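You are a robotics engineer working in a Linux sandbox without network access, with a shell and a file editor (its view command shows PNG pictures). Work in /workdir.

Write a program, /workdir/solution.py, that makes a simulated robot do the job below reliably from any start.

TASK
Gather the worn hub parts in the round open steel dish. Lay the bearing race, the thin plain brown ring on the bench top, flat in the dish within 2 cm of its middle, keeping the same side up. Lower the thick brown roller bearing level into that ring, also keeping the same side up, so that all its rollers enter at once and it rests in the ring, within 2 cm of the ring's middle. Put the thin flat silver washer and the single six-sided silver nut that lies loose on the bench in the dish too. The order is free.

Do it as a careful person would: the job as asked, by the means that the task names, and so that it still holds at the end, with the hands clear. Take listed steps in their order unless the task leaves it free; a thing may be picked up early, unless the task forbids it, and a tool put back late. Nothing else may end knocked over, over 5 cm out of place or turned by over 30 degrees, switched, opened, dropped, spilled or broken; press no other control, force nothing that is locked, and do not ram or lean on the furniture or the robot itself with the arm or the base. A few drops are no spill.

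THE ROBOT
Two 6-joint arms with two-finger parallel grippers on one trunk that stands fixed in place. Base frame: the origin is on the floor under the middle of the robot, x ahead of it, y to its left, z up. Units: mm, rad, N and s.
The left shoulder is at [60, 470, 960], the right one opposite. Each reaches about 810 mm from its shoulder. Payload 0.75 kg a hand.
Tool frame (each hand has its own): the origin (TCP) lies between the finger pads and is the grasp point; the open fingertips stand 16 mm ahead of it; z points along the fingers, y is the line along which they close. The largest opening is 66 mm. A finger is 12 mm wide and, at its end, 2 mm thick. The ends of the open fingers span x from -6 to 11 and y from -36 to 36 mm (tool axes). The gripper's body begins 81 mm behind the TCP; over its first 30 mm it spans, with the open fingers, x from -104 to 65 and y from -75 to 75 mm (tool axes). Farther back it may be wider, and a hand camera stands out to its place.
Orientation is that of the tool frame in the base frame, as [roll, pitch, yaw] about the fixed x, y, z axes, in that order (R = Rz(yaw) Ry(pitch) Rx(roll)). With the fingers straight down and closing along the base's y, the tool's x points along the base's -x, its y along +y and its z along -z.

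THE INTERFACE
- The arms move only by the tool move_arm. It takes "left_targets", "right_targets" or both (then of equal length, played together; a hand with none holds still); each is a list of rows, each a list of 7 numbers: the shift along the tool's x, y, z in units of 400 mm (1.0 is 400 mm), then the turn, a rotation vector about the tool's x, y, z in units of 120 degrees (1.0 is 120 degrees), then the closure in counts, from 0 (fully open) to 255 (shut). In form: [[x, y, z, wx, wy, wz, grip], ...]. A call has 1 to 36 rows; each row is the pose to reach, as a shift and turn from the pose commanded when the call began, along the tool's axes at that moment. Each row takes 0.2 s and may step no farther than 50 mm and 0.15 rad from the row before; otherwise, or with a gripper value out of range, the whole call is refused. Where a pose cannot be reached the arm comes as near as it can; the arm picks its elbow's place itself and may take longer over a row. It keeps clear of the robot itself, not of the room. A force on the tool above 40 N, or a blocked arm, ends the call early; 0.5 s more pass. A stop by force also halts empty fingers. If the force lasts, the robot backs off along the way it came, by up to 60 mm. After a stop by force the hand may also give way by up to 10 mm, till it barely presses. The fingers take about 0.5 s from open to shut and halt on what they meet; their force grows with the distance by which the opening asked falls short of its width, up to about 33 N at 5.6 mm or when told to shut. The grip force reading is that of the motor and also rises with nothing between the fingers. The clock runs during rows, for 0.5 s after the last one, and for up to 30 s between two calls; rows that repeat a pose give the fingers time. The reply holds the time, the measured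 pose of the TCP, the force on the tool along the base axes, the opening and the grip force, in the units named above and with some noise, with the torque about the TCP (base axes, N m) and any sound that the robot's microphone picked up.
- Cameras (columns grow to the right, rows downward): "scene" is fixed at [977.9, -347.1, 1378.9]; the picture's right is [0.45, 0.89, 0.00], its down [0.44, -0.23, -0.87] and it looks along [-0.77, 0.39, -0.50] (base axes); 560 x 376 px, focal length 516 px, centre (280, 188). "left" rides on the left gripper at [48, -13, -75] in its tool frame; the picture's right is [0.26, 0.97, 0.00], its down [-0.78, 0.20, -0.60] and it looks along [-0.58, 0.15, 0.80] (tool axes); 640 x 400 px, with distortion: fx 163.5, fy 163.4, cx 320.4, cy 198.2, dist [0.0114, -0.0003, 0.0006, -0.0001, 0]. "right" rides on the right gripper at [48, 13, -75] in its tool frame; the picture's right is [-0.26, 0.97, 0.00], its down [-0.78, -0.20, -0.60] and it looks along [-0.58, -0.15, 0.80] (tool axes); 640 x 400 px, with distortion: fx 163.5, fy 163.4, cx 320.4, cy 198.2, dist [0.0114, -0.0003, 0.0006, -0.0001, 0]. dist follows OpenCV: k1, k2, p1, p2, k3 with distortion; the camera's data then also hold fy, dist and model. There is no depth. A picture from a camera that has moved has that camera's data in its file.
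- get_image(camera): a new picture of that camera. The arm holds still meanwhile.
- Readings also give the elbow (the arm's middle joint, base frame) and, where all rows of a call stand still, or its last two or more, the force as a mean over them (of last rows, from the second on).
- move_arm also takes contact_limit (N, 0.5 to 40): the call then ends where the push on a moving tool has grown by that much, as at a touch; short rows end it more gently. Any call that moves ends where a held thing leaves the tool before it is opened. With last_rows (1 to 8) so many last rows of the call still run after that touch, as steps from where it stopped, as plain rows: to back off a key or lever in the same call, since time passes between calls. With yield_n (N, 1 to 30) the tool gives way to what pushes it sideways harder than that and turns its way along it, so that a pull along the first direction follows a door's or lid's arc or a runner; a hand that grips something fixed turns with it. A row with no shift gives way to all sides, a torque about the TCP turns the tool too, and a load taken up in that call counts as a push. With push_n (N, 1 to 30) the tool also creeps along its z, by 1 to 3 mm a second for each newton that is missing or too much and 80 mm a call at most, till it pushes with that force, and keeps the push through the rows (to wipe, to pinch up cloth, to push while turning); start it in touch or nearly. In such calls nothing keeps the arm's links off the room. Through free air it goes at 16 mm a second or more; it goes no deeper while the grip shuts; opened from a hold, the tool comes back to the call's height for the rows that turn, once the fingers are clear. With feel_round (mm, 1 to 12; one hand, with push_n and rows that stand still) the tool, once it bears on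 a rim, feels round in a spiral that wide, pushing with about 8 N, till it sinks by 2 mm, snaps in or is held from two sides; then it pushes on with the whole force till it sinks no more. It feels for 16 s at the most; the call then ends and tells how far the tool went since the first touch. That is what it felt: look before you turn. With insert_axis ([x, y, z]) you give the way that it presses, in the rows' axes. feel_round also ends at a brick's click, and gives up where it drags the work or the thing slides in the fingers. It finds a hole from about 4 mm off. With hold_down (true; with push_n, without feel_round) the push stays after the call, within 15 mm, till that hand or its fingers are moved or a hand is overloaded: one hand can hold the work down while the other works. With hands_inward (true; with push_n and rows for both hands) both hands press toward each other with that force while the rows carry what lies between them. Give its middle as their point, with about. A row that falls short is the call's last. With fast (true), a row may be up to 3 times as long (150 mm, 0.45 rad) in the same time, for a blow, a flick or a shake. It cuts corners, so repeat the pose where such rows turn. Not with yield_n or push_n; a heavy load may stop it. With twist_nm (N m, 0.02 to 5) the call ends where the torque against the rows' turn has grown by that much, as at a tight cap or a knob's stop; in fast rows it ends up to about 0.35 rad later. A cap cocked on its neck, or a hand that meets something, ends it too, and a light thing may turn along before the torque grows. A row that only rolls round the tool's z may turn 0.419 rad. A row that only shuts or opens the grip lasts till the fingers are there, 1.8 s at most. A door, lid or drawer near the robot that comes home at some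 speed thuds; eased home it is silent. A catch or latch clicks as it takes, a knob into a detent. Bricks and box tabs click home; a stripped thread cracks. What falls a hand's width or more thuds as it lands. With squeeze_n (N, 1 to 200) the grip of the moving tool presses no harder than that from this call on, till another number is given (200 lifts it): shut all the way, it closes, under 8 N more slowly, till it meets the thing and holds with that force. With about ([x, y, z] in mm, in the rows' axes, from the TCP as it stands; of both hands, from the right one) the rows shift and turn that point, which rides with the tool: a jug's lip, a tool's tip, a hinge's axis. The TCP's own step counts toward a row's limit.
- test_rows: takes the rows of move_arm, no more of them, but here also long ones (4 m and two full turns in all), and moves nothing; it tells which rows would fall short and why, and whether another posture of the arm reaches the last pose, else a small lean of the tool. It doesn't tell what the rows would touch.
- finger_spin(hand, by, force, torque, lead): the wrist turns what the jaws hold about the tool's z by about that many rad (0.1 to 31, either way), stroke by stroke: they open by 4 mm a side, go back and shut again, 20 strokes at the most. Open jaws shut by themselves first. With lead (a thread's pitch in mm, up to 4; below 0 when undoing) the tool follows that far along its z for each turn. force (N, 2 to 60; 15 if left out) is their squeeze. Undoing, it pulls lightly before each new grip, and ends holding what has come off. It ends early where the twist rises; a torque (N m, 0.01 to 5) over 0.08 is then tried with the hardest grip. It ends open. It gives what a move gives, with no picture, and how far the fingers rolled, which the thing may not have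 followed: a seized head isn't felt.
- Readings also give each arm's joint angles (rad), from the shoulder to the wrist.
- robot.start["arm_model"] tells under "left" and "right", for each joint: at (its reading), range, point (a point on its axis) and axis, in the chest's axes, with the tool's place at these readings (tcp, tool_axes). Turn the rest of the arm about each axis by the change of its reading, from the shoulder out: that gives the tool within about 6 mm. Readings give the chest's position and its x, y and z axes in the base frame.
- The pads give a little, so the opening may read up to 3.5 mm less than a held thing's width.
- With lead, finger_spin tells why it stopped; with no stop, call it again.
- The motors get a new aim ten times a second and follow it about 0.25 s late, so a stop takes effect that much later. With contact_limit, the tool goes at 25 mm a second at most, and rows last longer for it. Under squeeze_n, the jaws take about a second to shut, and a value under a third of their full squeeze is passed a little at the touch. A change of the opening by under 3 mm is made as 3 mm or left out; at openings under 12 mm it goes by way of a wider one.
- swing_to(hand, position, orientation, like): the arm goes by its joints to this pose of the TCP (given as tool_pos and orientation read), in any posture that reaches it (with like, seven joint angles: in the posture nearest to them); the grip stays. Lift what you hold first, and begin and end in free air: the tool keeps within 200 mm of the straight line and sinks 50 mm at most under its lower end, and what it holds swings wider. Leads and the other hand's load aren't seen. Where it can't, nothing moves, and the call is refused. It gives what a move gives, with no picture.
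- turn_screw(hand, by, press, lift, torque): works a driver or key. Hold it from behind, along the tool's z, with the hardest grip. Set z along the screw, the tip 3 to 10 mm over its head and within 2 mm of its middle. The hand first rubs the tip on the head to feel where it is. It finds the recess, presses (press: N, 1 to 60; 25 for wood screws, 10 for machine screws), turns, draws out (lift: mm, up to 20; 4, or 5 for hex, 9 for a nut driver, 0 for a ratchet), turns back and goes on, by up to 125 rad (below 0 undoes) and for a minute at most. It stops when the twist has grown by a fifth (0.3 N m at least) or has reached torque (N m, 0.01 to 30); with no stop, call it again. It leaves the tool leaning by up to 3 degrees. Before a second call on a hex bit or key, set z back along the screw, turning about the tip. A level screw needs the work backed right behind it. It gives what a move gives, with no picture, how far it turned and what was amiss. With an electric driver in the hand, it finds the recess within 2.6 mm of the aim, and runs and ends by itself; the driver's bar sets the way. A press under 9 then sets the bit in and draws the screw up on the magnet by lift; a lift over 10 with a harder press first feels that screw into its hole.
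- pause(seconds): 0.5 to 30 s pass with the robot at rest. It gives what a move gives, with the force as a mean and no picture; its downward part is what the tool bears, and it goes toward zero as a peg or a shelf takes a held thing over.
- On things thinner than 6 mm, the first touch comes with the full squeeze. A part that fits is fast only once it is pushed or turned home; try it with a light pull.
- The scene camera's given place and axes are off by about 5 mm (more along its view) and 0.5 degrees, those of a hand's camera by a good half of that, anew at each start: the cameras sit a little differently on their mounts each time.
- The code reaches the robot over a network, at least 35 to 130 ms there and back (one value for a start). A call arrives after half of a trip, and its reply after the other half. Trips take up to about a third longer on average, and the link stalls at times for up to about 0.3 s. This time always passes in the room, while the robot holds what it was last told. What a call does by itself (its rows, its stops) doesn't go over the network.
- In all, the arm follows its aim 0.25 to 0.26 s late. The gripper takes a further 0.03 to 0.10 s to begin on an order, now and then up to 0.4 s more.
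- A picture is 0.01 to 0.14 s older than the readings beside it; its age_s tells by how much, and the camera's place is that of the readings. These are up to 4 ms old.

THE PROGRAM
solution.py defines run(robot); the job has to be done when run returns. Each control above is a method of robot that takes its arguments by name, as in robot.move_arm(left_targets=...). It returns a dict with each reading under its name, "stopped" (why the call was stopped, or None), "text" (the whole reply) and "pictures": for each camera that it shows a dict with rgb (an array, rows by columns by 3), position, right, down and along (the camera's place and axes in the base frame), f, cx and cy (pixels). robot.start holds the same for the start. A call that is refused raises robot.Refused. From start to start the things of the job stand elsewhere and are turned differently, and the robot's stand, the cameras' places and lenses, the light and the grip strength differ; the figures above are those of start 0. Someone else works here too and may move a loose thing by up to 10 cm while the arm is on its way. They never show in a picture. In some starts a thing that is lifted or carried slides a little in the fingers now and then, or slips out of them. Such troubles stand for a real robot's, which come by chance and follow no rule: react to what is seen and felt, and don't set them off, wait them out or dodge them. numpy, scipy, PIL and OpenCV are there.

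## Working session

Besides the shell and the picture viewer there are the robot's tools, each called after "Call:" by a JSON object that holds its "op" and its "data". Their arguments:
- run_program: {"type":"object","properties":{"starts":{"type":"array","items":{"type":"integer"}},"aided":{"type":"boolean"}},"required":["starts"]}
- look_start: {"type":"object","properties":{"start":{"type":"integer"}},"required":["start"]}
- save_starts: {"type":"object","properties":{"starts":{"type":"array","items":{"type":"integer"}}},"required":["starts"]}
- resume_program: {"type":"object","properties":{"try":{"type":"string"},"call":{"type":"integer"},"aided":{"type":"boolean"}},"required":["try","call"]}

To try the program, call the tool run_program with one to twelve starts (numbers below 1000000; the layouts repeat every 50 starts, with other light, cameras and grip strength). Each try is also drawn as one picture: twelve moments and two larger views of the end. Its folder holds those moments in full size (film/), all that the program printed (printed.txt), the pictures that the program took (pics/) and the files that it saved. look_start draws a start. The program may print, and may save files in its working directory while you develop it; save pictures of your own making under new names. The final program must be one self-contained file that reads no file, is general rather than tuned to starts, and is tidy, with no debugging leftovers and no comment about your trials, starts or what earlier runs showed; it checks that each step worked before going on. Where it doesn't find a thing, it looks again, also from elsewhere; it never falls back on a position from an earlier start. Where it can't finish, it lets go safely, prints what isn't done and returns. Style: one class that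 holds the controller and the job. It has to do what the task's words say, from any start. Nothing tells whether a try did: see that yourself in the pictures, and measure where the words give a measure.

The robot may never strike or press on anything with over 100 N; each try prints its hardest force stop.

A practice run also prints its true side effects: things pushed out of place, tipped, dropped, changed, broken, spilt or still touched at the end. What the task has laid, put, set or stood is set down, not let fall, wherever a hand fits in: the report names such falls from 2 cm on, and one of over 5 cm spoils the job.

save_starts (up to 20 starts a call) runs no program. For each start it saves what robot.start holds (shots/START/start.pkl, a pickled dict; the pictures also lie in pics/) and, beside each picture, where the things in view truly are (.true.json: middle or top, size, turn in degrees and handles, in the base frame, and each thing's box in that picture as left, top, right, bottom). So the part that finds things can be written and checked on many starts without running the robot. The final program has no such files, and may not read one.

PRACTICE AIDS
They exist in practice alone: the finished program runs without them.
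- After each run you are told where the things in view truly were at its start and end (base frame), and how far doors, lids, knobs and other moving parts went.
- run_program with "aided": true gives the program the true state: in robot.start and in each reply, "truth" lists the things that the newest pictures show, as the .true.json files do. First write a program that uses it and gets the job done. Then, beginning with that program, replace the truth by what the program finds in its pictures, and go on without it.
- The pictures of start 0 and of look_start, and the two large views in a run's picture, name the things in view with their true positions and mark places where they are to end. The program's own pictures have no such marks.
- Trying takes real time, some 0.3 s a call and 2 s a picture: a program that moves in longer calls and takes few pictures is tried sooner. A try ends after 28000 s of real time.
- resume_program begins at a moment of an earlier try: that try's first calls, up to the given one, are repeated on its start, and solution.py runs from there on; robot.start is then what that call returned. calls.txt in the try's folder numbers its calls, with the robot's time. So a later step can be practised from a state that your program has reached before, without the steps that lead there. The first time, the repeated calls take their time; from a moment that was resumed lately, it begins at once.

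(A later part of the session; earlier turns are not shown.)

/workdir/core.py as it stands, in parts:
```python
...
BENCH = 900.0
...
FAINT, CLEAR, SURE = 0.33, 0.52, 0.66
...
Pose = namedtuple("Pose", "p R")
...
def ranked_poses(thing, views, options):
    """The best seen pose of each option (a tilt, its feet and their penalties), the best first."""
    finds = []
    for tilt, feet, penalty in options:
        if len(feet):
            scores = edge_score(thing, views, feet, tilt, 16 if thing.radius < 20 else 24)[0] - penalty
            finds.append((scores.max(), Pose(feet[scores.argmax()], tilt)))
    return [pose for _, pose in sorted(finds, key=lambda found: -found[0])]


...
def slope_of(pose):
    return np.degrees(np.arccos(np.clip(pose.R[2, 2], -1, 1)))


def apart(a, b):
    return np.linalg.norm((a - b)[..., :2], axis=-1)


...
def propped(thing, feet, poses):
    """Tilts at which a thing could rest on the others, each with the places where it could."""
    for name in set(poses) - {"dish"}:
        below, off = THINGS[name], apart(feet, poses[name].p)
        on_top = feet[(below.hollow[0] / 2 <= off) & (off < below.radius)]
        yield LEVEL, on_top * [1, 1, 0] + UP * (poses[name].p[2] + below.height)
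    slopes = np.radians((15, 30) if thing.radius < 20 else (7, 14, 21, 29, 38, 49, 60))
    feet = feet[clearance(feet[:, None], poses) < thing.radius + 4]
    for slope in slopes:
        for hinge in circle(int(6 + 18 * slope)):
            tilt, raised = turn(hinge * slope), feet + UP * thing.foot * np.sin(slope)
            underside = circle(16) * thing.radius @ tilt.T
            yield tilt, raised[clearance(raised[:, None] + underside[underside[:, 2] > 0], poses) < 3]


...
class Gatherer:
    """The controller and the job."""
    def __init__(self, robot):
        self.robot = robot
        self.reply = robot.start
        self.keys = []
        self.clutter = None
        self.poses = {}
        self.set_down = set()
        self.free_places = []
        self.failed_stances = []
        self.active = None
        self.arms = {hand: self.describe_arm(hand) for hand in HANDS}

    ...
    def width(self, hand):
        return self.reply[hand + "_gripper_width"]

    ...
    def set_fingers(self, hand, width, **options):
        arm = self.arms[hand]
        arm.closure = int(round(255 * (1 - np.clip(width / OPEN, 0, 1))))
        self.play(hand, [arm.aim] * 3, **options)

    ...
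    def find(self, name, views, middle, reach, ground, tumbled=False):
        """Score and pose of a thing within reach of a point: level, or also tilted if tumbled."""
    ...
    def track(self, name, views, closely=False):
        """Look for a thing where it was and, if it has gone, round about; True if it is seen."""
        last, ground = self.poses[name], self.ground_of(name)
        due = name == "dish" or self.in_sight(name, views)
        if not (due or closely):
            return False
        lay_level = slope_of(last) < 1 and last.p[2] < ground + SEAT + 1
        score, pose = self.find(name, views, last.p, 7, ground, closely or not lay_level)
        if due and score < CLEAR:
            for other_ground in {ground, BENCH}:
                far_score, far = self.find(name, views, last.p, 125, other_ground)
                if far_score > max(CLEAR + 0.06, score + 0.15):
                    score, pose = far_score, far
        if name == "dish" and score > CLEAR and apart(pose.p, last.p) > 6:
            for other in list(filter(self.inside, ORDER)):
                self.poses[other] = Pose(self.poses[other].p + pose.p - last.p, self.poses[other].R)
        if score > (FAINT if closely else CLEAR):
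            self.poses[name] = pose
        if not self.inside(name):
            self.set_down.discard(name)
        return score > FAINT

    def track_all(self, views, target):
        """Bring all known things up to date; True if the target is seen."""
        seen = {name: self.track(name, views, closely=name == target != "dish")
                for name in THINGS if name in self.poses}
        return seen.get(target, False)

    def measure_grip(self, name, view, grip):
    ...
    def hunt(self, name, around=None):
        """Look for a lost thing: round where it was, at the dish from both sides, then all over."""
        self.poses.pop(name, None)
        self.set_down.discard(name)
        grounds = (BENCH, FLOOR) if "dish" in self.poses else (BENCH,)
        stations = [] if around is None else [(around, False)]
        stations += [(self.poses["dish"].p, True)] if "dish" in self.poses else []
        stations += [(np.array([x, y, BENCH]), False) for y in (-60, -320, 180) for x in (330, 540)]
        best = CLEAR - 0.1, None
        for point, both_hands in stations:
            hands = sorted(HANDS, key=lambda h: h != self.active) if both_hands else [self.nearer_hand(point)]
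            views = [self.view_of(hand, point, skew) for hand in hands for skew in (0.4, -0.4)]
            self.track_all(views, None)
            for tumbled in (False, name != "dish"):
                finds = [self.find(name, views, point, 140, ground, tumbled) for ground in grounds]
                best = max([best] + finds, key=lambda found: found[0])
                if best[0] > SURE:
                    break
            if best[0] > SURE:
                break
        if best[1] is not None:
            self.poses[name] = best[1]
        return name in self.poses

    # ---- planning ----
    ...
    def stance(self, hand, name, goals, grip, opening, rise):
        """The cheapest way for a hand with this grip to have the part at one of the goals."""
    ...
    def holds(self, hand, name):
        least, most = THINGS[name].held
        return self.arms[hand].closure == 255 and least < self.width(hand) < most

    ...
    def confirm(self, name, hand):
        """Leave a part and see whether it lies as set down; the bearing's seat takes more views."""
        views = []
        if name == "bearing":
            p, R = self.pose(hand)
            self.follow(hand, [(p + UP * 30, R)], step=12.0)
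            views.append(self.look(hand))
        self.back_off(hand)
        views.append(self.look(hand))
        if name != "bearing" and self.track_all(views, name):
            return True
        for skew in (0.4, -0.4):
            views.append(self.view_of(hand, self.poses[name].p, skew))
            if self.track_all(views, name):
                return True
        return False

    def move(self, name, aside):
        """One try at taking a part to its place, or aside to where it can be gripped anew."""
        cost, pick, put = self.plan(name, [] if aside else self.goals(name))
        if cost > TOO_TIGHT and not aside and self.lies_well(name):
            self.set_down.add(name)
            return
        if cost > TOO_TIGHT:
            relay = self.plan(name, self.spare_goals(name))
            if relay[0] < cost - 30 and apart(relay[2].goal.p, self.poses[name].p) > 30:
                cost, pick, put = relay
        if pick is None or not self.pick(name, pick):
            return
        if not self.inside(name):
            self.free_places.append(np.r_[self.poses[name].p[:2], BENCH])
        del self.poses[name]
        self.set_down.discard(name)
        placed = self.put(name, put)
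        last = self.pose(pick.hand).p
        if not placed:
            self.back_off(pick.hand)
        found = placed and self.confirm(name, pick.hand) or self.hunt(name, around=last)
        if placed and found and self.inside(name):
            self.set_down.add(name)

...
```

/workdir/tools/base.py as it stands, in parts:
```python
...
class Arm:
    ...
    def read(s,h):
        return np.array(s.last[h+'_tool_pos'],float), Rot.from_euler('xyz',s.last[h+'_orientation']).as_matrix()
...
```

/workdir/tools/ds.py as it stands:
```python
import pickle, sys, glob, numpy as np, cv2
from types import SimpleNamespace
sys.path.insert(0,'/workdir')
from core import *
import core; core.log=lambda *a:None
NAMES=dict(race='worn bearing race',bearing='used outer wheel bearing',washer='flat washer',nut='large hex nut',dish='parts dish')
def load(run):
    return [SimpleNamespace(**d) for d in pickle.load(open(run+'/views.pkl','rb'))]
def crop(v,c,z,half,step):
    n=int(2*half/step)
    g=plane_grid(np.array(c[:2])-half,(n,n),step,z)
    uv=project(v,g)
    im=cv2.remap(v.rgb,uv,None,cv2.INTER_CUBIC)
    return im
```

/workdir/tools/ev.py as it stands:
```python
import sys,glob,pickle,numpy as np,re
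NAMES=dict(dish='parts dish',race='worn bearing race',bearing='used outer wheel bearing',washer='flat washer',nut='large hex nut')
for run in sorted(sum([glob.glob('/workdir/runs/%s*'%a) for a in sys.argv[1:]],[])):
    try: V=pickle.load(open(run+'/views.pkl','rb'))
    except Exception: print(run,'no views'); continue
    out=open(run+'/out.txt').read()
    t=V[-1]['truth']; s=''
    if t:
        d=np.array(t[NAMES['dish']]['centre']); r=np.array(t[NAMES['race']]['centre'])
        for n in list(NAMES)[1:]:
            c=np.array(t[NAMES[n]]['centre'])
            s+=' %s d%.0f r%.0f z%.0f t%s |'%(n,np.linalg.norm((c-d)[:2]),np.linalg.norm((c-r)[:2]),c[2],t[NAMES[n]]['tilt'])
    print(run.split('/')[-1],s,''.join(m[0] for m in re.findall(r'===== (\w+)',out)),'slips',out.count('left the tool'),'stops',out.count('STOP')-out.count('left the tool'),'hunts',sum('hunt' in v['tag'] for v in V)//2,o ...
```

```bash
cd /workdir && python3 - <<'E'
s=open('core.py').read()
def rep(a,b,n=1):
    global s
    assert s.count(a)==n,(a,s.count(a)); s=s.replace(a,b)
rep('(7, 14, 21, 29, 38, 49, 60))','(7, 14, 21, 29, 38, 49, 61, 75))')
open('core.py','w').write(s)
E
python3 tools/tf.py 029_start156 bearing 151 190 2 60; python3 tools/tf.py 029_start156 bearing 151 190 20 20
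```

```text
151 2.0s 0.47 err [-0.2 -1.9 -0.2] tilt 78/79 dir -100
155 2.2s 0.25 err [-6.8 -0.1 -1.3] tilt 79/79 dir -103
160 2.1s 0.17 err [  9.4 -16.7  -8. ] tilt 31/79 dir -162
164 2.1s 0.20 err [-48.1  36.1 -12.7] tilt 15/79 dir -15
168 2.1s 0.19 err [-48.   12.2 -14.1] tilt 11/79 dir -96
173 1.9s 0.50 err [ 1.1 -1.2 -1.3] tilt 76/79 dir -102
177 1.8s 0.55 err [-0.4 -1.8 -0.9] tilt 79/79 dir -101
182 1.9s 0.18 err [10.5 -7.3 -1.4] tilt 61/79 dir 140
186 1.4s -0.00 err [-59.  -62.  -18.5] tilt 0/79 dir 0
```

```bash
cd /workdir && python3 - <<'E'
s=open('core.py').read()
def rep(a,b,n=1):
    global s
    assert s.count(a)==n,(a,s.count(a)); s=s.replace(a,b)
rep('''        self.set_down = set()
''','''        self.sightings = {}
        self.set_down = set()
''')
rep('''        if name == "dish" and score > CLEAR and apart(pose.p, last.p) > 6:
''','''        if name == "dish" and score > CLEAR and apart(pose.p, last.p) > 6:
            self.sightings.clear()
''')
rep('''        seen = {name: self.track(name, views, closely=name == target != "dish")
                for name in THINGS if name in self.poses}
        return seen.get(target, False)
''','''        seen = {name: self.track(name, views + self.sightings.get(name, []), name == target != "dish")
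                for name in THINGS if name in self.poses}
        return seen.get(target, False)

    def remember(self, name, views):
        """Keep the views that have shown a part tilted, as one view alone tells its tilt poorly."""
        if slope_of(self.poses[name]) > 6:
            self.sightings[name] = views

    def forget(self, name):
        self.poses.pop(name, None)
        self.sightings.pop(name, None)
        self.set_down.discard(name)
''')
rep('''        self.poses.pop(name, None)
        self.set_down.discard(name)
        grounds''','''        self.forget(name)
        grounds''')
rep('''        best = CLEAR - 0.1, None
''','''        best = CLEAR - 0.1
''')
rep('''                finds = [self.find(name, views, point, 140, ground, tumbled) for ground in grounds]
                best = max([best] + finds, key=lambda found: found[0])
                if best[0] > SURE:
                    break
            if best[0] > SURE:
                break
        if best[1] is not None:
            self.poses[name] = best[1]
        return name in self.poses
''','''                finds += [(*self.find(name, views, point, 140, ground, tumbled), views)
                          for ground in grounds]
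                score, pose, witnesses = max(finds, key=lambda found: found[0])
                if score > SURE:
                    break
            if score > SURE:
                break
        if score > CLEAR - 0.1:
            self.poses[name] = pose
            self.remember(name, witnesses)
        return name in self.poses
''')
rep('''        best = CLEAR - 0.1
''','''        finds = []
''')
rep('''        del self.poses[name]
        self.set_down.discard(name)
''','''        self.forget(name)
''')
rep('''            if self.track_all(views, name):
                return True
        return False
''','''            if self.track_all(views, name):
                self.remember(name, views)
                return True
        return False
''')
open('core.py','w').write(s)
E
cat > inject.py <<'E'


_carry = Gatherer.carry
_rng = np.random.default_rng()
DROPS = Counter(race=1, bearing=1)
RANGE = dict(washer=(0, 90), nut=(0, 90), race=(20, 85), bearing=(15, 90))
def carry(self, hand, stance):
    name = CUR[0]
    if DROPS[name] > 0 and stance.goal.p[2] > BENCH + 5 and self.holds(hand, name):
        DROPS[name] -= 1
        p = self.pose(hand).p; d = (p - stance.tool.p) * [1, 1, 0]; n = np.linalg.norm(d)
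        base = self.poses['dish'].p
        off = (base - stance.goal.p) * [1, 1, 0] + d / (n + 1e-6) * _rng.uniform(*RANGE[name])
        _carry(self, hand, SimpleNamespace(tool=Pose(stance.tool.p + off, stance.tool.R), goal=stance.goal))
        print('   INJECT', name, off, 'from dish', apart(stance.goal.p + off, self.poses['dish'].p))
        self.set_fingers(hand, self.width(hand) + 9); self.set_fingers(hand, 0)
        return False
    return _carry(self, hand, stance)
Gatherer.carry = carry
E
cat core.py devlog.py inject.py > solution.py; python3 -m pyflakes core.py 2>/dev/null | grep -v "'log'"; sed -n '/def hunt/,/# ---- planning/p' core.py
cat > tools/sm.sh <<'E'
#!/bin/bash
python3 tools/ev.py $1; for d in runs/$1_*; do echo == $d; grep -E "INJECT|HUNT|plan|closed|STOP" $d/out.txt | awk '/INJECT/{f=1} f' | sed 's/array//; s/  */ /g' | cut -c1-110 | head -${2:-24}; done
E
chmod +x tools/sm.sh
```

```text
    def hunt(self, name, around=None):
        """Look for a lost thing: round where it was, at the dish from both sides, then all over."""
        self.forget(name)
        grounds = (BENCH, FLOOR) if "dish" in self.poses else (BENCH,)
        stations = [] if around is None else [(around, False)]
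        stations += [(self.poses["dish"].p, True)] if "dish" in self.poses else []
        stations += [(np.array([x, y, BENCH]), False) for y in (-60, -320, 180) for x in (330, 540)]
        finds = []
        for point, both_hands in stations:
            hands = sorted(HANDS, key=lambda h: h != self.active) if both_hands else [self.nearer_hand(point)]
            views = [self.view_of(hand, point, skew) for hand in hands for skew in (0.4, -0.4)]
            self.track_all(views, None)
            for tumbled in (False, name != "dish"):
                finds += [(*self.find(name, views, point, 140, ground, tumbled), views)
                          for ground in grounds]
                score, pose, witnesses = max(finds, key=lambda found: found[0])
                if score > SURE:
                    break
            if score > SURE:
                break
        if score > CLEAR - 0.1:
            self.poses[name] = pose
            self.remember(name, witnesses)
        return name in self.poses

    # ---- planning ----
```

Call:
{"op": "run_program", "data": {"starts": [152], "aided": true}}

```text
start 152: the program ran to its end; ended at 250 s after 139 calls; force stops 0; side effects: none; picture: runs/030_start152/film.png
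truly, at the start (base frame, mm): worn bearing race middle [306.0, -47.0, 907.0], turned -133.0 degrees; dish top [470.0, -67.0, 914.0], turned -98.0 degrees; used outer wheel bearing middle [368.0, -375.0, 908.0], turned 6.0 degrees; flat washer middle [272.0, -154.0, 901.0], turned 35.0 degrees; parts dish middle [470.0, -67.0, 921.0], turned -98.0 degrees; large hex nut middle [320.0, -200.0, 905.0], turned -90.0 degrees; red shop rag middle [380.0, 529.0, 903.0], its own corners [[261.0, 644.0, 901.0], [266.0, 417.0, 901.0], [499.0, 418.0, 901.0], [500.0, 644.0, 901.0]], 97% lying open; grease brush middle [348.0, 363.0, 904.0], turned -89.0 degrees; hub dust cap middle [560.0, 530.0, 920.0], turned -90.0 degrees; hand ratchet drive square middle [500.0, 310.0, 921.0], turned to -0.0 degrees (shut 0.0, open 360.0); hand ratchet reverse lever middle [496.0, 281.0, 919.0], turned to -30.0 degrees (shut -30.0, open 30.0); hub dust cap middle [580.0, 620.0, 920.0], turned -90.0 degrees; cordless ratchet drive square middle [630.0, 350.0, 931.0], turned to 0.0 degrees (shut 0.0, open 360.0); hand ratchet middle [500.0, 218.0, 910.0], turned -90.0 degrees; short socket middle [591.0, -496.0, 918.0], turned -103.0 degrees; cordless ratchet middle [630.0, 239.0, 921.0], turned 100.0 degrees
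truly, at the end (base frame, mm): worn bearing race middle [482.0, -62.0, 921.0], turned -176.0 degrees; dish top [470.0, -67.0, 914.0], turned -98.0 degrees; used outer wheel bearing middle [481.0, -62.0, 926.0], turned 24.0 degrees; parts dish middle [470.0, -67.0, 921.0], turned -98.0 degrees; large hex nut middle [432.0, -60.0, 919.0], turned -149.0 degrees; grease brush middle [348.0, 363.0, 904.0], turned -89.0 degrees; red shop rag middle [380.0, 529.0, 903.0], its own corners [[261.0, 644.0, 901.0], [266.0, 417.0, 901.0], [499.0, 418.0, 901.0], [500.0, 644.0, 901.0]], 97% lying open; hand ratchet drive square middle [500.0, 310.0, 921.0], turned to -0.0 degrees (shut 0.0, open 360.0); hand ratchet reverse lever middle [496.0, 281.0, 919.0], turned to -30.0 degrees (shut -30.0, open 30.0); hand ratchet middle [500.0, 218.0, 910.0], turned -90.0 degrees; hub dust cap middle [560.0, 530.0, 920.0], turned -90.0 degrees; short socket middle [591.0, -496.0, 918.0], turned -103.0 degrees; short socket middle [583.0, -524.0, 918.0], turned -105.0 degrees; short socket middle [568.0, -574.0, 918.0], turned -35.0 degrees; cordless ratchet drive square middle [630.0, 350.0, 931.0], turned to 0.0 degrees (shut 0.0, open 360.0); cordless ratchet reverse lever middle [626.0, 319.0, 929.0], turned to -30.0 degrees (shut -30.0, open 30.0)
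truly, parts that move: hand ratchet drive square turns from 0 (shut) to 360 (open) degrees: -0 at the start, -0 to -0 on the way, -0 at the end; hand ratchet reverse lever turns from -30 (shut) to 30 (open) degrees: -30 at the start, -30 to -30 on the way, -30 at the end; cordless ratchet drive square turns from 0 (shut) to 360 (open) degrees: 0 at the start, 0 to 0 on the way, 0 at the end; cordless ratchet trigger slides from 0 (shut) to 4 (open) mm: -0 at the start, -0 to -0 on the way, -0 at the end; cordless ratchet reverse lever turns from -30 (shut) to 30 (open) degrees: -30 at the start, -30 to -30 on the way, -30 at the end
All parts are in the dish.
```

```bash
cd /workdir && tools/sm.sh 030
```

```text
030_start152  race d13 r0 z921 t0 | bearing d12 r1 z926 t1 | washer d47 r59 z915 t0 | nut d39 r50 z919 t0 | wwnrrbb slips 0 stops 0 hunts 2 All parts are in the dish.
== runs/030_start152
 INJECT race [-67.2 -4.8 -0. ] from dish 60.21208469740286
 HUNT race [445.6 -66.1 914. ] 0 TRUE [444.0, -64.0, 922.0] 2 [914.0, 930.0]
 plan race 6.56 ('right', ([13., 13.]), '0.3 6.2')
 closed 7.00 32.60 [-0.9 0. -2.3]
 plan bearing 1.05 ('right', ([20., 20.]), '0.5 0.5')
 closed 55.70 32.90 [1.4 0.8 0.3]
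 INJECT bearing [-18.5 -26.9 -0. ] from dish 24.489692856550274
 HUNT bearing [ 465. -101.3 925.6] 28 TRUE [461.0, -103.0, 932.0] 24 [909.0, 954.0]
 plan bearing 15.15 ('right', ([13., 13.]), '13.5 1.7')
 closed 55.20 33.10 [1.3 1. 0.2]
```

Call:
{"op": "run_program", "data": {"starts": [160,161,163,164,167,168], "aided": true}}

```text
start 160: the program ran to its end; ended at 820 s after 378 calls; force stops 0; side effects: spindle washer on the floor; picture: runs/031_start160/film.png
truly, at the start (base frame, mm): worn bearing race middle [450.0, 60.0, 907.0], turned -90.0 degrees; dish top [503.0, -70.0, 914.0], turned 90.0 degrees; used outer wheel bearing middle [457.0, -217.0, 908.0], turned 118.0 degrees; flat washer middle [332.0, -26.0, 901.0], turned -38.0 degrees; parts dish middle [503.0, -70.0, 921.0], turned 90.0 degrees; large hex nut middle [370.0, -150.0, 905.0], turned -90.0 degrees; grease brush middle [398.0, 413.0, 904.0], turned -89.0 degrees; red shop rag middle [430.0, 579.0, 903.0], its own corners [[311.0, 694.0, 901.0], [316.0, 467.0, 901.0], [549.0, 468.0, 901.0], [550.0, 694.0, 901.0]], 97% lying open; hand ratchet drive square middle [550.0, 360.0, 921.0], turned to -0.0 degrees (shut 0.0, open 360.0); hub dust cap middle [610.0, 580.0, 920.0], turned -90.0 degrees; hand ratchet middle [550.0, 268.0, 910.0], turned -90.0 degrees; cordless ratchet drive square middle [680.0, 400.0, 931.0], turned to 0.0 degrees (shut 0.0, open 360.0)
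truly, at the end (base frame, mm): worn bearing race middle [409.0, -78.0, 921.0], turned -132.0 degrees; dish top [407.0, -76.0, 914.0], turned 95.0 degrees; used outer wheel bearing middle [410.0, -78.0, 926.0], turned 63.0 degrees; parts dish middle [407.0, -76.0, 921.0], turned 95.0 degrees; large hex nut middle [443.0, -41.0, 919.0], turned -110.0 degrees; grease brush middle [398.0, 413.0, 904.0], turned -89.0 degrees; red shop rag middle [430.0, 579.0, 903.0], its own corners [[311.0, 694.0, 901.0], [316.0, 467.0, 901.0], [549.0, 468.0, 901.0], [550.0, 694.0, 901.0]], 97% lying open; hand ratchet drive square middle [550.0, 360.0, 921.0], turned to -0.0 degrees (shut 0.0, open 360.0); hand ratchet middle [550.0, 268.0, 910.0], turned -90.0 degrees; short socket middle [625.0, -500.0, 918.0], turned -109.0 degrees; short socket middle [633.0, -474.0, 918.0], turned -105.0 degrees; short socket middle [618.0, -524.0, 918.0], turned -35.0 degrees; short socket middle [610.0, -545.0, 917.0], turned -139.0 degrees; short socket middle [641.0, -446.0, 918.0], turned -103.0 degrees; short socket middle [593.0, -606.0, 917.0], turned -111.0 degrees; hub dust cap middle [610.0, 580.0, 920.0], turned -90.0 degrees
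truly, parts that move: hand ratchet drive square turns from 0 (shut) to 360 (open) degrees: -0 at the start, -0 to -0 on the way, -0 at the end; cordless ratchet drive square turns from 0 (shut) to 360 (open) degrees: 0 at the start, 0 to 0 on the way, 0 at the end; hand ratchet reverse lever turns from -30 (shut) to 30 (open) degrees: -30 at the start, -30 to -30 on the way, -30 at the end; cordless ratchet trigger slides from 0 (shut) to 4 (open) mm: -0 at the start, -0 to -0 on the way, -0 at the end; cordless ratchet reverse lever turns from -30 (shut) to 30 (open) degrees: -30 at the start, -30 to -30 on the way, -30 at the end
Not in place: washer

start 161: the program ran to its end; ended at 299 s after 152 calls; force stops 0; side effects: none; picture: runs/031_start161/film.png
truly, at the start (base frame, mm): worn bearing race middle [312.0, 107.0, 907.0], turned -37.0 degrees; dish top [479.0, 66.0, 914.0], turned -80.0 degrees; used outer wheel bearing middle [392.0, -286.0, 908.0], turned -149.0 degrees; flat washer middle [356.0, -11.0, 901.0], turned 46.0 degrees; parts dish middle [479.0, 66.0, 921.0], turned -80.0 degrees; large hex nut middle [320.0, -100.0, 905.0], turned -90.0 degrees; hand ratchet middle [500.0, 318.0, 910.0], turned -90.0 degrees; battery pack middle [630.0, 199.0, 921.0], turned 97.0 degrees; hand ratchet reverse lever middle [496.0, 381.0, 919.0], turned to -30.0 degrees (shut -30.0, open 30.0); cordless ratchet trigger middle [630.0, 290.0, 946.0], slid to -0.0 (shut 0.0, open 4.0)
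truly, at the end (base frame, mm): worn bearing race middle [481.0, 56.0, 921.0], turned -4.0 degrees; dish top [479.0, 66.0, 914.0], turned -80.0 degrees; used outer wheel bearing middle [481.0, 56.0, 926.0], turned -29.0 degrees; flat washer middle [449.0, 97.0, 915.0], turned 65.0 degrees; parts dish middle [479.0, 66.0, 921.0], turned -80.0 degrees; large hex nut middle [527.0, 65.0, 919.0], turned -25.0 degrees; grease brush middle [349.0, 463.0, 904.0], turned -89.0 degrees; hand ratchet reverse lever middle [496.0, 381.0, 919.0], turned to -30.0 degrees (shut -30.0, open 30.0); hand ratchet drive square middle [500.0, 410.0, 921.0], turned to -0.0 degrees (shut 0.0, open 360.0); hand ratchet middle [500.0, 318.0, 910.0], turned -90.0 degrees; red shop rag middle [380.0, 629.0, 903.0], its own corners [[261.0, 744.0, 901.0], [266.0, 517.0, 901.0], [499.0, 518.0, 901.0], [500.0, 744.0, 901.0]], 97% lying open; short socket middle [568.0, -474.0, 918.0], turned -35.0 degrees; short socket middle [560.0, -495.0, 917.0], turned -139.0 degrees; short socket middle [574.0, -450.0, 918.0], turned -109.0 degrees; short socket middle [554.0, -516.0, 917.0], turned -107.0 degrees; short socket middle [583.0, -424.0, 918.0], turned -105.0 degrees
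truly, parts that move: hand ratchet reverse lever turns from -30 (shut) to 30 (open) degrees: -30 at the start, -30 to -30 on the way, -30 at the end; cordless ratchet trigger slides from 0 (shut) to 4 (open) mm: -0 at the start, -0 to -0 on the way, -0 at the end; universal joint head turns from -28 (shut) to 28 (open) degrees: 13 at the start, 13 to 13 on the way, 13 at the end; hand ratchet drive square turns from 0 (shut) to 360 (open) degrees: -0 at the start, -0 to -0 on the way, -0 at the end; cordless ratchet reverse lever turns from -30 (shut) to 30 (open) degrees: -30 at the start, -30 to -30 on the way, -30 at the end
All parts are in the dish.

start 163: the program ran to its end; ended at 1894 s after 646 calls; force stops 7, the hardest at 54 N; side effects: dish was pushed out of place; picture: runs/031_start163/film.png
truly, at the start (base frame, mm): worn bearing race middle [462.0, 5.0, 907.0], turned 7.0 degrees; dish top [467.0, -142.0, 914.0], turned 95.0 degrees; used outer wheel bearing middle [300.0, -275.0, 908.0], turned -48.0 degrees; flat washer middle [308.0, -25.0, 901.0], turned 70.0 degrees; parts dish middle [467.0, -142.0, 921.0], turned 95.0 degrees; large hex nut middle [320.0, -200.0, 905.0], turned -90.0 degrees; short socket middle [591.0, -496.0, 918.0], turned -103.0 degrees; short socket middle [583.0, -524.0, 918.0], turned -105.0 degrees; short socket middle [574.0, -550.0, 918.0], turned -109.0 degrees; deep socket middle [652.0, -442.0, 935.0], turned 25.0 degrees; deep socket middle [658.0, -421.0, 935.0], turned 95.0 degrees; deep socket middle [644.0, -464.0, 935.0], turned 65.0 degrees; deep socket middle [636.0, -488.0, 935.0], turned -83.0 degrees; deep socket middle [664.0, -400.0, 935.0], turned 15.0 degrees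; hand ratchet middle [500.0, 218.0, 910.0], turned -90.0 degrees; deep socket middle [668.0, -380.0, 935.0], turned 45.0 degrees
truly, at the end (base frame, mm): worn bearing race middle [499.0, -143.0, 921.0], turned 10.0 degrees; dish top [491.0, -164.0, 914.0], turned 129.0 degrees; used outer wheel bearing middle [424.0, -278.0, 908.0], turned -157.0 degrees; flat washer middle [495.0, -207.0, 915.0], turned 106.0 degrees; parts dish middle [491.0, -164.0, 921.0], turned 129.0 degrees; large hex nut middle [453.0, -198.0, 923.0], turned 55.0 degrees; grease brush middle [349.0, 363.0, 904.0], turned -89.0 degrees; red shop rag middle [380.0, 529.0, 903.0], its own corners [[261.0, 644.0, 901.0], [266.0, 417.0, 901.0], [499.0, 418.0, 901.0], [500.0, 644.0, 901.0]], 97% lying open; hand ratchet middle [500.0, 218.0, 910.0], turned -90.0 degrees; short socket middle [591.0, -496.0, 918.0], turned -103.0 degrees; deep socket middle [668.0, -380.0, 935.0], turned 45.0 degrees; deep socket middle [658.0, -421.0, 935.0], turned 95.0 degrees; deep socket middle [664.0, -400.0, 935.0], turned 15.0 degrees; deep socket middle [652.0, -442.0, 935.0], turned 25.0 degrees; short socket middle [583.0, -524.0, 918.0], turned -105.0 degrees; deep socket middle [644.0, -464.0, 935.0], turned 65.0 degrees
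truly, parts that move: cordless ratchet trigger slides from 0 (shut) to 4 (open) mm: -0 at the start, -0 to -0 on the way, -0 at the end; hand ratchet reverse lever turns from -30 (shut) to 30 (open) degrees: -30 at the start, -30 to -30 on the way, -30 at the end; hand ratchet drive square turns from 0 (shut) to 360 (open) degrees: -0 at the start, -0 to -0 on the way, -0 at the end; universal joint head turns from -28 (shut) to 28 (open) degrees: 13 at the start, 13 to 13 on the way, 13 at the end; cordless ratchet reverse lever turns from -30 (shut) to 30 (open) degrees: -30 at the start, -30 to -30 on the way, -30 at the end; cordless ratchet drive square turns from 0 (shut) to 360 (open) degrees: 0 at the start, 0 to 0 on the way, 0 at the end; packer lever turns from -52 (shut) to 4 (open) degrees: -52 at the start, -52 to -52 on the way, -52 at the end
Not in place: race, bearing

start 164: the program ran to its end; ended at 376 s after 180 calls; force stops 0; side effects: none; picture: runs/031_start164/film.png
truly, at the start (base frame, mm): worn bearing race middle [505.0, 104.0, 907.0], turned 103.0 degrees; dish top [494.0, -47.0, 914.0], turned 174.0 degrees; used outer wheel bearing middle [417.0, -185.0, 908.0], turned 5.0 degrees; flat washer middle [317.0, -61.0, 901.0], turned -73.0 degrees; parts dish middle [494.0, -47.0, 921.0], turned 174.0 degrees; large hex nut middle [370.0, -100.0, 905.0], turned -90.0 degrees; hand ratchet middle [550.0, 318.0, 910.0], turned -90.0 degrees
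truly, at the end (base frame, mm): worn bearing race middle [492.0, -45.0, 921.0], turned 64.0 degrees; dish top [491.0, -56.0, 914.0], turned 174.0 degrees; used outer wheel bearing middle [492.0, -45.0, 926.0], turned -9.0 degrees; flat washer middle [459.0, -84.0, 915.0], turned -46.0 degrees; parts dish middle [491.0, -56.0, 921.0], turned 174.0 degrees; large hex nut middle [540.0, -53.0, 919.0], turned -98.0 degrees; grease brush middle [399.0, 463.0, 904.0], turned -89.0 degrees; hand ratchet middle [550.0, 318.0, 910.0], turned -90.0 degrees; short socket middle [610.0, -495.0, 917.0], turned -139.0 degrees; short socket middle [618.0, -474.0, 918.0], turned -35.0 degrees; short socket middle [604.0, -516.0, 917.0], turned -107.0 degrees; short socket middle [624.0, -450.0, 918.0], turned -109.0 degrees; short socket middle [633.0, -424.0, 918.0], turned -105.0 degrees; short socket middle [641.0, -396.0, 918.0], turned -103.0 degrees; socket tray middle [654.0, -418.0, 919.0], turned -105.0 degrees; deep socket middle [668.0, -442.0, 935.0], turned -85.0 degrees
truly, parts that move: universal joint head turns from -28 (shut) to 28 (open) degrees: 13 at the start, 13 to 13 on the way, 13 at the end; cordless ratchet trigger slides from 0 (shut) to 4 (open) mm: -0 at the start, -0 to -0 on the way, -0 at the end; hand ratchet reverse lever turns from -30 (shut) to 30 (open) degrees: -30 at the start, -30 to -30 on the way, -30 at the end; hand ratchet drive square turns from 0 (shut) to 360 (open) degrees: -0 at the start, -0 to -0 on the way, -0 at the end; cordless ratchet reverse lever turns from -30 (shut) to 30 (open) degrees: -30 at the start, -30 to -30 on the way, -30 at the end; cordless ratchet drive square turns from 0 (shut) to 360 (open) degrees: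 0 at the start, 0 to 0 on the way, 0 at the end
All parts are in the dish.

start 167: the program ran to its end; ended at 456 s after 202 calls; force stops 0; side effects: none; picture: runs/031_start167/film.png
truly, at the start (base frame, mm): worn bearing race middle [479.0, 102.0, 907.0], turned 159.0 degrees; dish top [517.0, -39.0, 914.0], turned 169.0 degrees; used outer wheel bearing middle [463.0, -250.0, 908.0], turned -116.0 degrees; flat washer middle [312.0, 70.0, 901.0], turned -29.0 degrees; parts dish middle [517.0, -39.0, 921.0], turned 169.0 degrees; large hex nut middle [370.0, -100.0, 905.0], turned -90.0 degrees; hand ratchet middle [550.0, 318.0, 910.0], turned -90.0 degrees
truly, at the end (base frame, mm): worn bearing race middle [512.0, -39.0, 921.0], turned 118.0 degrees; dish top [517.0, -38.0, 914.0], turned 168.0 degrees; used outer wheel bearing middle [511.0, -39.0, 926.0], turned 3.0 degrees; flat washer middle [549.0, -6.0, 915.0], turned -98.0 degrees; parts dish middle [517.0, -38.0, 921.0], turned 168.0 degrees; large hex nut middle [560.0, -38.0, 919.0], turned -61.0 degrees; grease brush middle [398.0, 463.0, 904.0], turned -89.0 degrees; hand ratchet drive square middle [550.0, 410.0, 921.0], turned to -0.0 degrees (shut 0.0, open 360.0); hand ratchet middle [550.0, 318.0, 910.0], turned -90.0 degrees; red shop rag middle [430.0, 629.0, 903.0], its own corners [[311.0, 744.0, 901.0], [316.0, 517.0, 901.0], [549.0, 518.0, 901.0], [550.0, 744.0, 901.0]], 97% lying open; short socket middle [610.0, -495.0, 917.0], turned -139.0 degrees; short socket middle [618.0, -474.0, 918.0], turned -35.0 degrees; short socket middle [604.0, -516.0, 917.0], turned -107.0 degrees; short socket middle [625.0, -450.0, 918.0], turned -109.0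 degrees; short socket middle [633.0, -424.0, 918.0], turned -105.0 degrees; short socket middle [641.0, -396.0, 918.0], turned -103.0 degrees
truly, parts that move: universal joint head turns from -28 (shut) to 28 (open) degrees: 13 at the start, 13 to 13 on the way, 13 at the end; hand ratchet reverse lever turns from -30 (shut) to 30 (open) degrees: -30 at the start, -30 to -30 on the way, -30 at the end; hand ratchet drive square turns from 0 (shut) to 360 (open) degrees: -0 at the start, -0 to -0 on the way, -0 at the end; cordless ratchet trigger slides from 0 (shut) to 4 (open) mm: -0 at the start, -0 to -0 on the way, -0 at the end; cordless ratchet reverse lever turns from -30 (shut) to 30 (open) degrees: -30 at the start, -30 to -30 on the way, -30 at the end; cordless ratchet drive square turns from 0 (shut) to 360 (open) degrees: 0 at the start, 0 to 0 on the way, 0 at the end
All parts are in the dish.

start 168: the program ran to its end; ended at 243 s after 136 calls; force stops 0; side effects: none; picture: runs/031_start168/film.png
truly, at the start (base frame, mm): worn bearing race middle [474.0, 5.0, 907.0], turned -32.0 degrees; dish top [484.0, -182.0, 914.0], turned 64.0 degrees; used outer wheel bearing middle [296.0, -304.0, 908.0], turned 121.0 degrees; flat washer middle [296.0, -35.0, 901.0], turned 109.0 degrees; parts dish middle [484.0, -182.0, 921.0], turned 64.0 degrees; large hex nut middle [320.0, -200.0, 905.0], turned -90.0 degrees; red shop rag middle [380.0, 529.0, 903.0], its own corners [[261.0, 644.0, 901.0], [266.0, 417.0, 901.0], [499.0, 418.0, 901.0], [500.0, 644.0, 901.0]], 97% lying open; grease brush middle [348.0, 363.0, 904.0], turned -89.0 degrees; hand ratchet drive square middle [500.0, 310.0, 921.0], turned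 to -0.0 degrees (shut 0.0, open 360.0); hub dust cap middle [560.0, 530.0, 920.0], turned -90.0 degrees; hub dust cap middle [580.0, 620.0, 920.0], turned -90.0 degrees; hand ratchet middle [500.0, 218.0, 910.0], turned -90.0 degrees; cordless ratchet drive square middle [630.0, 350.0, 931.0], turned to 0.0 degrees (shut 0.0, open 360.0); short socket middle [591.0, -496.0, 918.0], turned -103.0 degrees
truly, at the end (base frame, mm): worn bearing race middle [494.0, -183.0, 921.0], turned -67.0 degrees; dish top [484.0, -182.0, 914.0], turned 64.0 degrees; used outer wheel bearing middle [494.0, -183.0, 926.0], turned 114.0 degrees; parts dish middle [484.0, -182.0, 921.0], turned 64.0 degrees; large hex nut middle [498.0, -134.0, 919.0], turned -43.0 degrees; grease brush middle [348.0, 363.0, 904.0], turned -89.0 degrees; red shop rag middle [380.0, 529.0, 903.0], its own corners [[261.0, 644.0, 901.0], [266.0, 417.0, 901.0], [499.0, 418.0, 901.0], [500.0, 644.0, 901.0]], 97% lying open; hand ratchet drive square middle [500.0, 310.0, 921.0], turned to -0.0 degrees (shut 0.0, open 360.0); hand ratchet reverse lever middle [496.0, 281.0, 919.0], turned to -30.0 degrees (shut -30.0, open 30.0); hand ratchet middle [500.0, 218.0, 910.0], turned -90.0 degrees; hub dust cap middle [560.0, 530.0, 920.0], turned -90.0 degrees; short socket middle [591.0, -496.0, 918.0], turned -103.0 degrees; short socket middle [583.0, -524.0, 918.0], turned -105.0 degrees; short socket middle [568.0, -574.0, 918.0], turned -35.0 degrees; cordless ratchet drive square middle [630.0, 350.0, 931.0], turned to 0.0 degrees (shut 0.0, open 360.0); cordless ratchet reverse lever middle [626.0, 319.0, 929.0], turned to -30.0 degrees (shut -30.0, open 30.0)
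truly, parts that move: hand ratchet drive square turns from 0 (shut) to 360 (open) degrees: -0 at the start, -0 to -0 on the way, -0 at the end; cordless ratchet drive square turns from 0 (shut) to 360 (open) degrees: 0 at the start, 0 to 0 on the way, 0 at the end; cordless ratchet trigger slides from 0 (shut) to 4 (open) mm: -0 at the start, -0 to -0 on the way, -0 at the end; hand ratchet reverse lever turns from -30 (shut) to 30 (open) degrees: -30 at the start, -30 to -30 on the way, -30 at the end; cordless ratchet reverse lever turns from -30 (shut) to 30 (open) degrees: -30 at the start, -30 to -30 on the way, -30 at the end
All parts are in the dish.
```

```bash
cd /workdir && tools/sm.sh 031 22
```

```text
031_start160  race d3 r0 z921 t0 | bearing d4 r1 z926 t1 | washer d494 r494 z1 t0 | nut d50 r50 z919 t0 | wwwwwwwnrrbb slips 2 stops 0 hunts 54 Not in place: washer
031_start161  race d10 r0 z921 t0 | bearing d10 r0 z926 t2 | washer d43 r52 z915 t0 | nut d48 r47 z919 t0 | wnrrbbbb slips 0 stops 0 hunts 4 All parts are in the dish.
031_start163  race d22 r0 z921 t0 | bearing d132 r154 z908 t0 | washer d43 r64 z915 t0 | nut d51 r72 z923 t90 | wnrrrbbbbbbbbrrrrrrrrr slips 0 stops 7 hunts 62 Not in place: race, bearing
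031_start164  race d11 r0 z921 t0 | bearing d11 r0 z926 t0 | washer d43 r51 z915 t0 | nut d49 r49 z919 t0 | wwnrrbb slips 0 stops 0 hunts 10 All parts are in the dish.
031_start167  race d5 r0 z921 t0 | bearing d6 r1 z926 t1 | washer d45 r50 z915 t0 | nut d43 r48 z919 t0 | wwnrrbb slips 0 stops 0 hunts 13 All parts are in the dish.
031_start168  race d10 r0 z921 t0 | bearing d10 r0 z926 t1 | washer d36 r46 z915 t0 | nut d50 r49 z919 t0 | wnrrbb slips 1 stops 0 hunts 2 All parts are in the dish.
== runs/031_start160
 INJECT race [15.4 36.6 -0. ] from dish 32.40315983163094
 HUNT race [461.9 60. 900. ] 0 TRUE [460.0, 57.0, 907.0] 0 [900.0, 914.0]
 plan race 2.65 ('left', ([33., 33.]), '1.2 1.5')
 closed 5.70 28.00 [ 0.4 1.3 -0.5]
 plan bearing 0.31 ('right', ([6., 6.]), '0.2 0.2')
 closed 55.90 28.60 [ 0.1 0.5 -0.8]
 INJECT bearing [ 14.6 -43.9 -0. ] from dish 51.787081498191334
 HUNT bearing [ 418.9 -104.7 927.5] 34 TRUE [418.0, -112.0, 935.0] 36 [907.0, 963.0]
 plan bearing 16.30 ('right', ([6., 6.]), '16.1 0.2')
 closed 55.50 27.90 [ 0.7 0.5 -1.2]
== runs/031_start161
 INJECT race [-40.9 19.1 -0. ] from dish 42.40526750054173
 HUNT race [461.1 78.5 914. ] 0 TRUE [462.0, 79.0, 922.0] 2 [914.0, 930.0]
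 plan race 4.76 ('left', ([20., 20.]), '0.8 3.9')
 closed 6.30 31.80 [ 1. -0.1 0.7]
 plan bearing 3.43 ('right', ([39., 39.]), '2.2 1.2')
 closed 55.20 32.00 [-0.6 -0.1 -1.2]
 INJECT bearing [-11.8 -40.9 -0. ] from dish 51.09185081372611
 HUNT bearing [477.4 29.2 928.6] 17 TRUE [479.0, 27.0, 936.0] 16 [918.0, 955.0]
 plan bearing 6.23 ('left', ([45., 45.]), '3.8 2.4')
 plan bearing 11.31 ('left', ([55., 55.]), '6.4 4.9')
 plan bearing 2.99 ('left', ([33., 33.]), '2.1 0.9')
 closed 55.50 32.50 [-1. 0.1 -0.4]
== runs/031_start163
 INJECT race [-28.9 42.1 -0. ] from dish 55.5715972230142
 HUNT race [ 454.7 -118.5 914. ] 0 TRUE [456.0, -117.0, 921.0] 0 [914.0, 928.0]
 plan race 2.85 ('right', ([6., 6.]), '0.2 2.7')
 closed 6.20 33.20 [-0.9 1.9 -0.7]
 plan bearing 0.31 ('right', ([6., 6.]), '0.2 0.2')
 closed 55.90 33.20 [ 0.6 -0.1 0.6]
 INJECT bearing [-65.4 -56. -0. ] from dish 74.9970764670718
 HUNT bearing [ 402.5 -195.8 923.6] 73 TRUE [397.0, -200.0, 926.0] 74 [892.0, 959.0]
 plan bearing 83.36 ('right', ([6., 6.]), '83.2 0.2')
 plan bearing 84.65 ('right', ([6., 6.]), '83.2 1.5')
 STOP 171 move_arm stopped in row 13 (right hand): the force on the tool passed its limit at 52 N (the reading
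 HUNT bearing [ 403.3 -196.3 923.7] 79 TRUE [397.0, -200.0, 926.0] 74 [892.0, 959.0]
 plan bearing 146.48 ('right', ([6., 6.]), '146.3 0.2')
 plan bearing 147.77 ('right', ([6., 6.]), '146.3 1.5')
 STOP 215 move_arm stopped in row 7 (right hand): the force on the tool passed its limit at 40 N (the readings
 HUNT bearing [ 402.5 -195.9 923.6] 73 TRUE [397.0, -200.0, 926.0] 74 [892.0, 959.0]
 plan bearing 93.83 ('right', ([6., 6.]), '93.7 0.2')
 plan bearing 95.12 ('right', ([6., 6.]), '93.7 1.5')
 STOP 241 move_arm stopped in row 5 (right hand): the force on the tool passed its limit at 40 N (the readings
 HUNT bearing [ 403.4 -196.3 923.5] 78 TRUE [397.0, -200.0, 926.0] 74 [892.0, 959.0]
 plan bearing 139.87 ('right', ([6., 6.]), '139.7 0.2')
 plan bearing 141.16 ('right', ([6., 6.]), '139.7 1.5')
== runs/031_start164
 INJECT race [14.3 55.2 -0. ] from dish 66.36921972716324
 HUNT race [499.8 34.9 926.6] 57 TRUE [502.0, 41.0, 931.0] 56 [900.0, 963.0]
 plan race 10.61 ('left', ([33., 33.]), '5.2 5.4')
 closed 5.70 30.90 [ 2.2 -0.4 0.6]
 plan bearing 1.66 ('right', ([20., 20.]), '0.5 1.1')
 closed 55.90 30.70 [ 1.4 0.5 -0. ]
 INJECT bearing [-14.7 -33.3 -0. ] from dish 29.37951584931773
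 HUNT bearing [473.3 -85.3 924.3] 24 TRUE [473.0, -88.0, 932.0] 24 [908.0, 955.0]
 plan bearing 14.10 ('right', ([20., 20.]), '13.0 1.1')
 closed 55.40 30.40 [1.1 0.8 0.6]
== runs/031_start167
 INJECT race [ 1.2 69. -0. ] from dish 64.41384173101342
 HUNT race [508. 44. 926.9] 58 TRUE [508.0, 47.0, 931.0] 57 [898.0, 965.0]
 plan race 14.20 ('left', ([39., 39.]), '9.1 5.1')
 closed 6.40 33.10 [ 1.7 -0.6 1.4]
 plan bearing 1.85 ('right', ([27., 27.]), '0.9 0.9')
 closed 55.20 33.20 [ 0.3 -0.7 1. ]
 INJECT bearing [-11.5 -76.4 -0. ] from dish 81.80970534157814
 HUNT bearing [ 499.5 -111.6 923.7] 77 TRUE [499.0, -122.0, 926.0] 78 [894.0, 959.0]
 plan bearing 14.58 ('right', ([27., 27.]), '13.7 0.9')
 closed 55.20 33.00 [-1.6 0.9 0. ]
== runs/031_start168
 INJECT race [-17.2 88.9 -0. ] from dish 82.45607044461168
 HUNT race [425. -26.7 900. ] 0 TRUE [426.0, -22.0, 907.0] 0 [900.0, 914.0]
 plan race 3.29 ('right', ([13., 13.]), '0.3 2.9')
 closed 5.40 29.20 [ 0.5 0.4 -1. ]
 plan bearing 0.31 ('right', ([6., 6.]), '0.2 0.2')
 closed 56.00 29.00 [ 0.2 0.6 -0. ]
 INJECT bearing [-41.9 -18. -0. ] from dish 38.784812344873835
 HUNT bearing [ 456.2 -203.7 923.6] 24 TRUE [454.0, -201.0, 932.0] 24 [911.0, 952.0]
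 plan bearing 9.24 ('right', ([6., 6.]), '9.1 0.2')
 closed 55.70 29.10 [-0.3 0.5 0.2]
```

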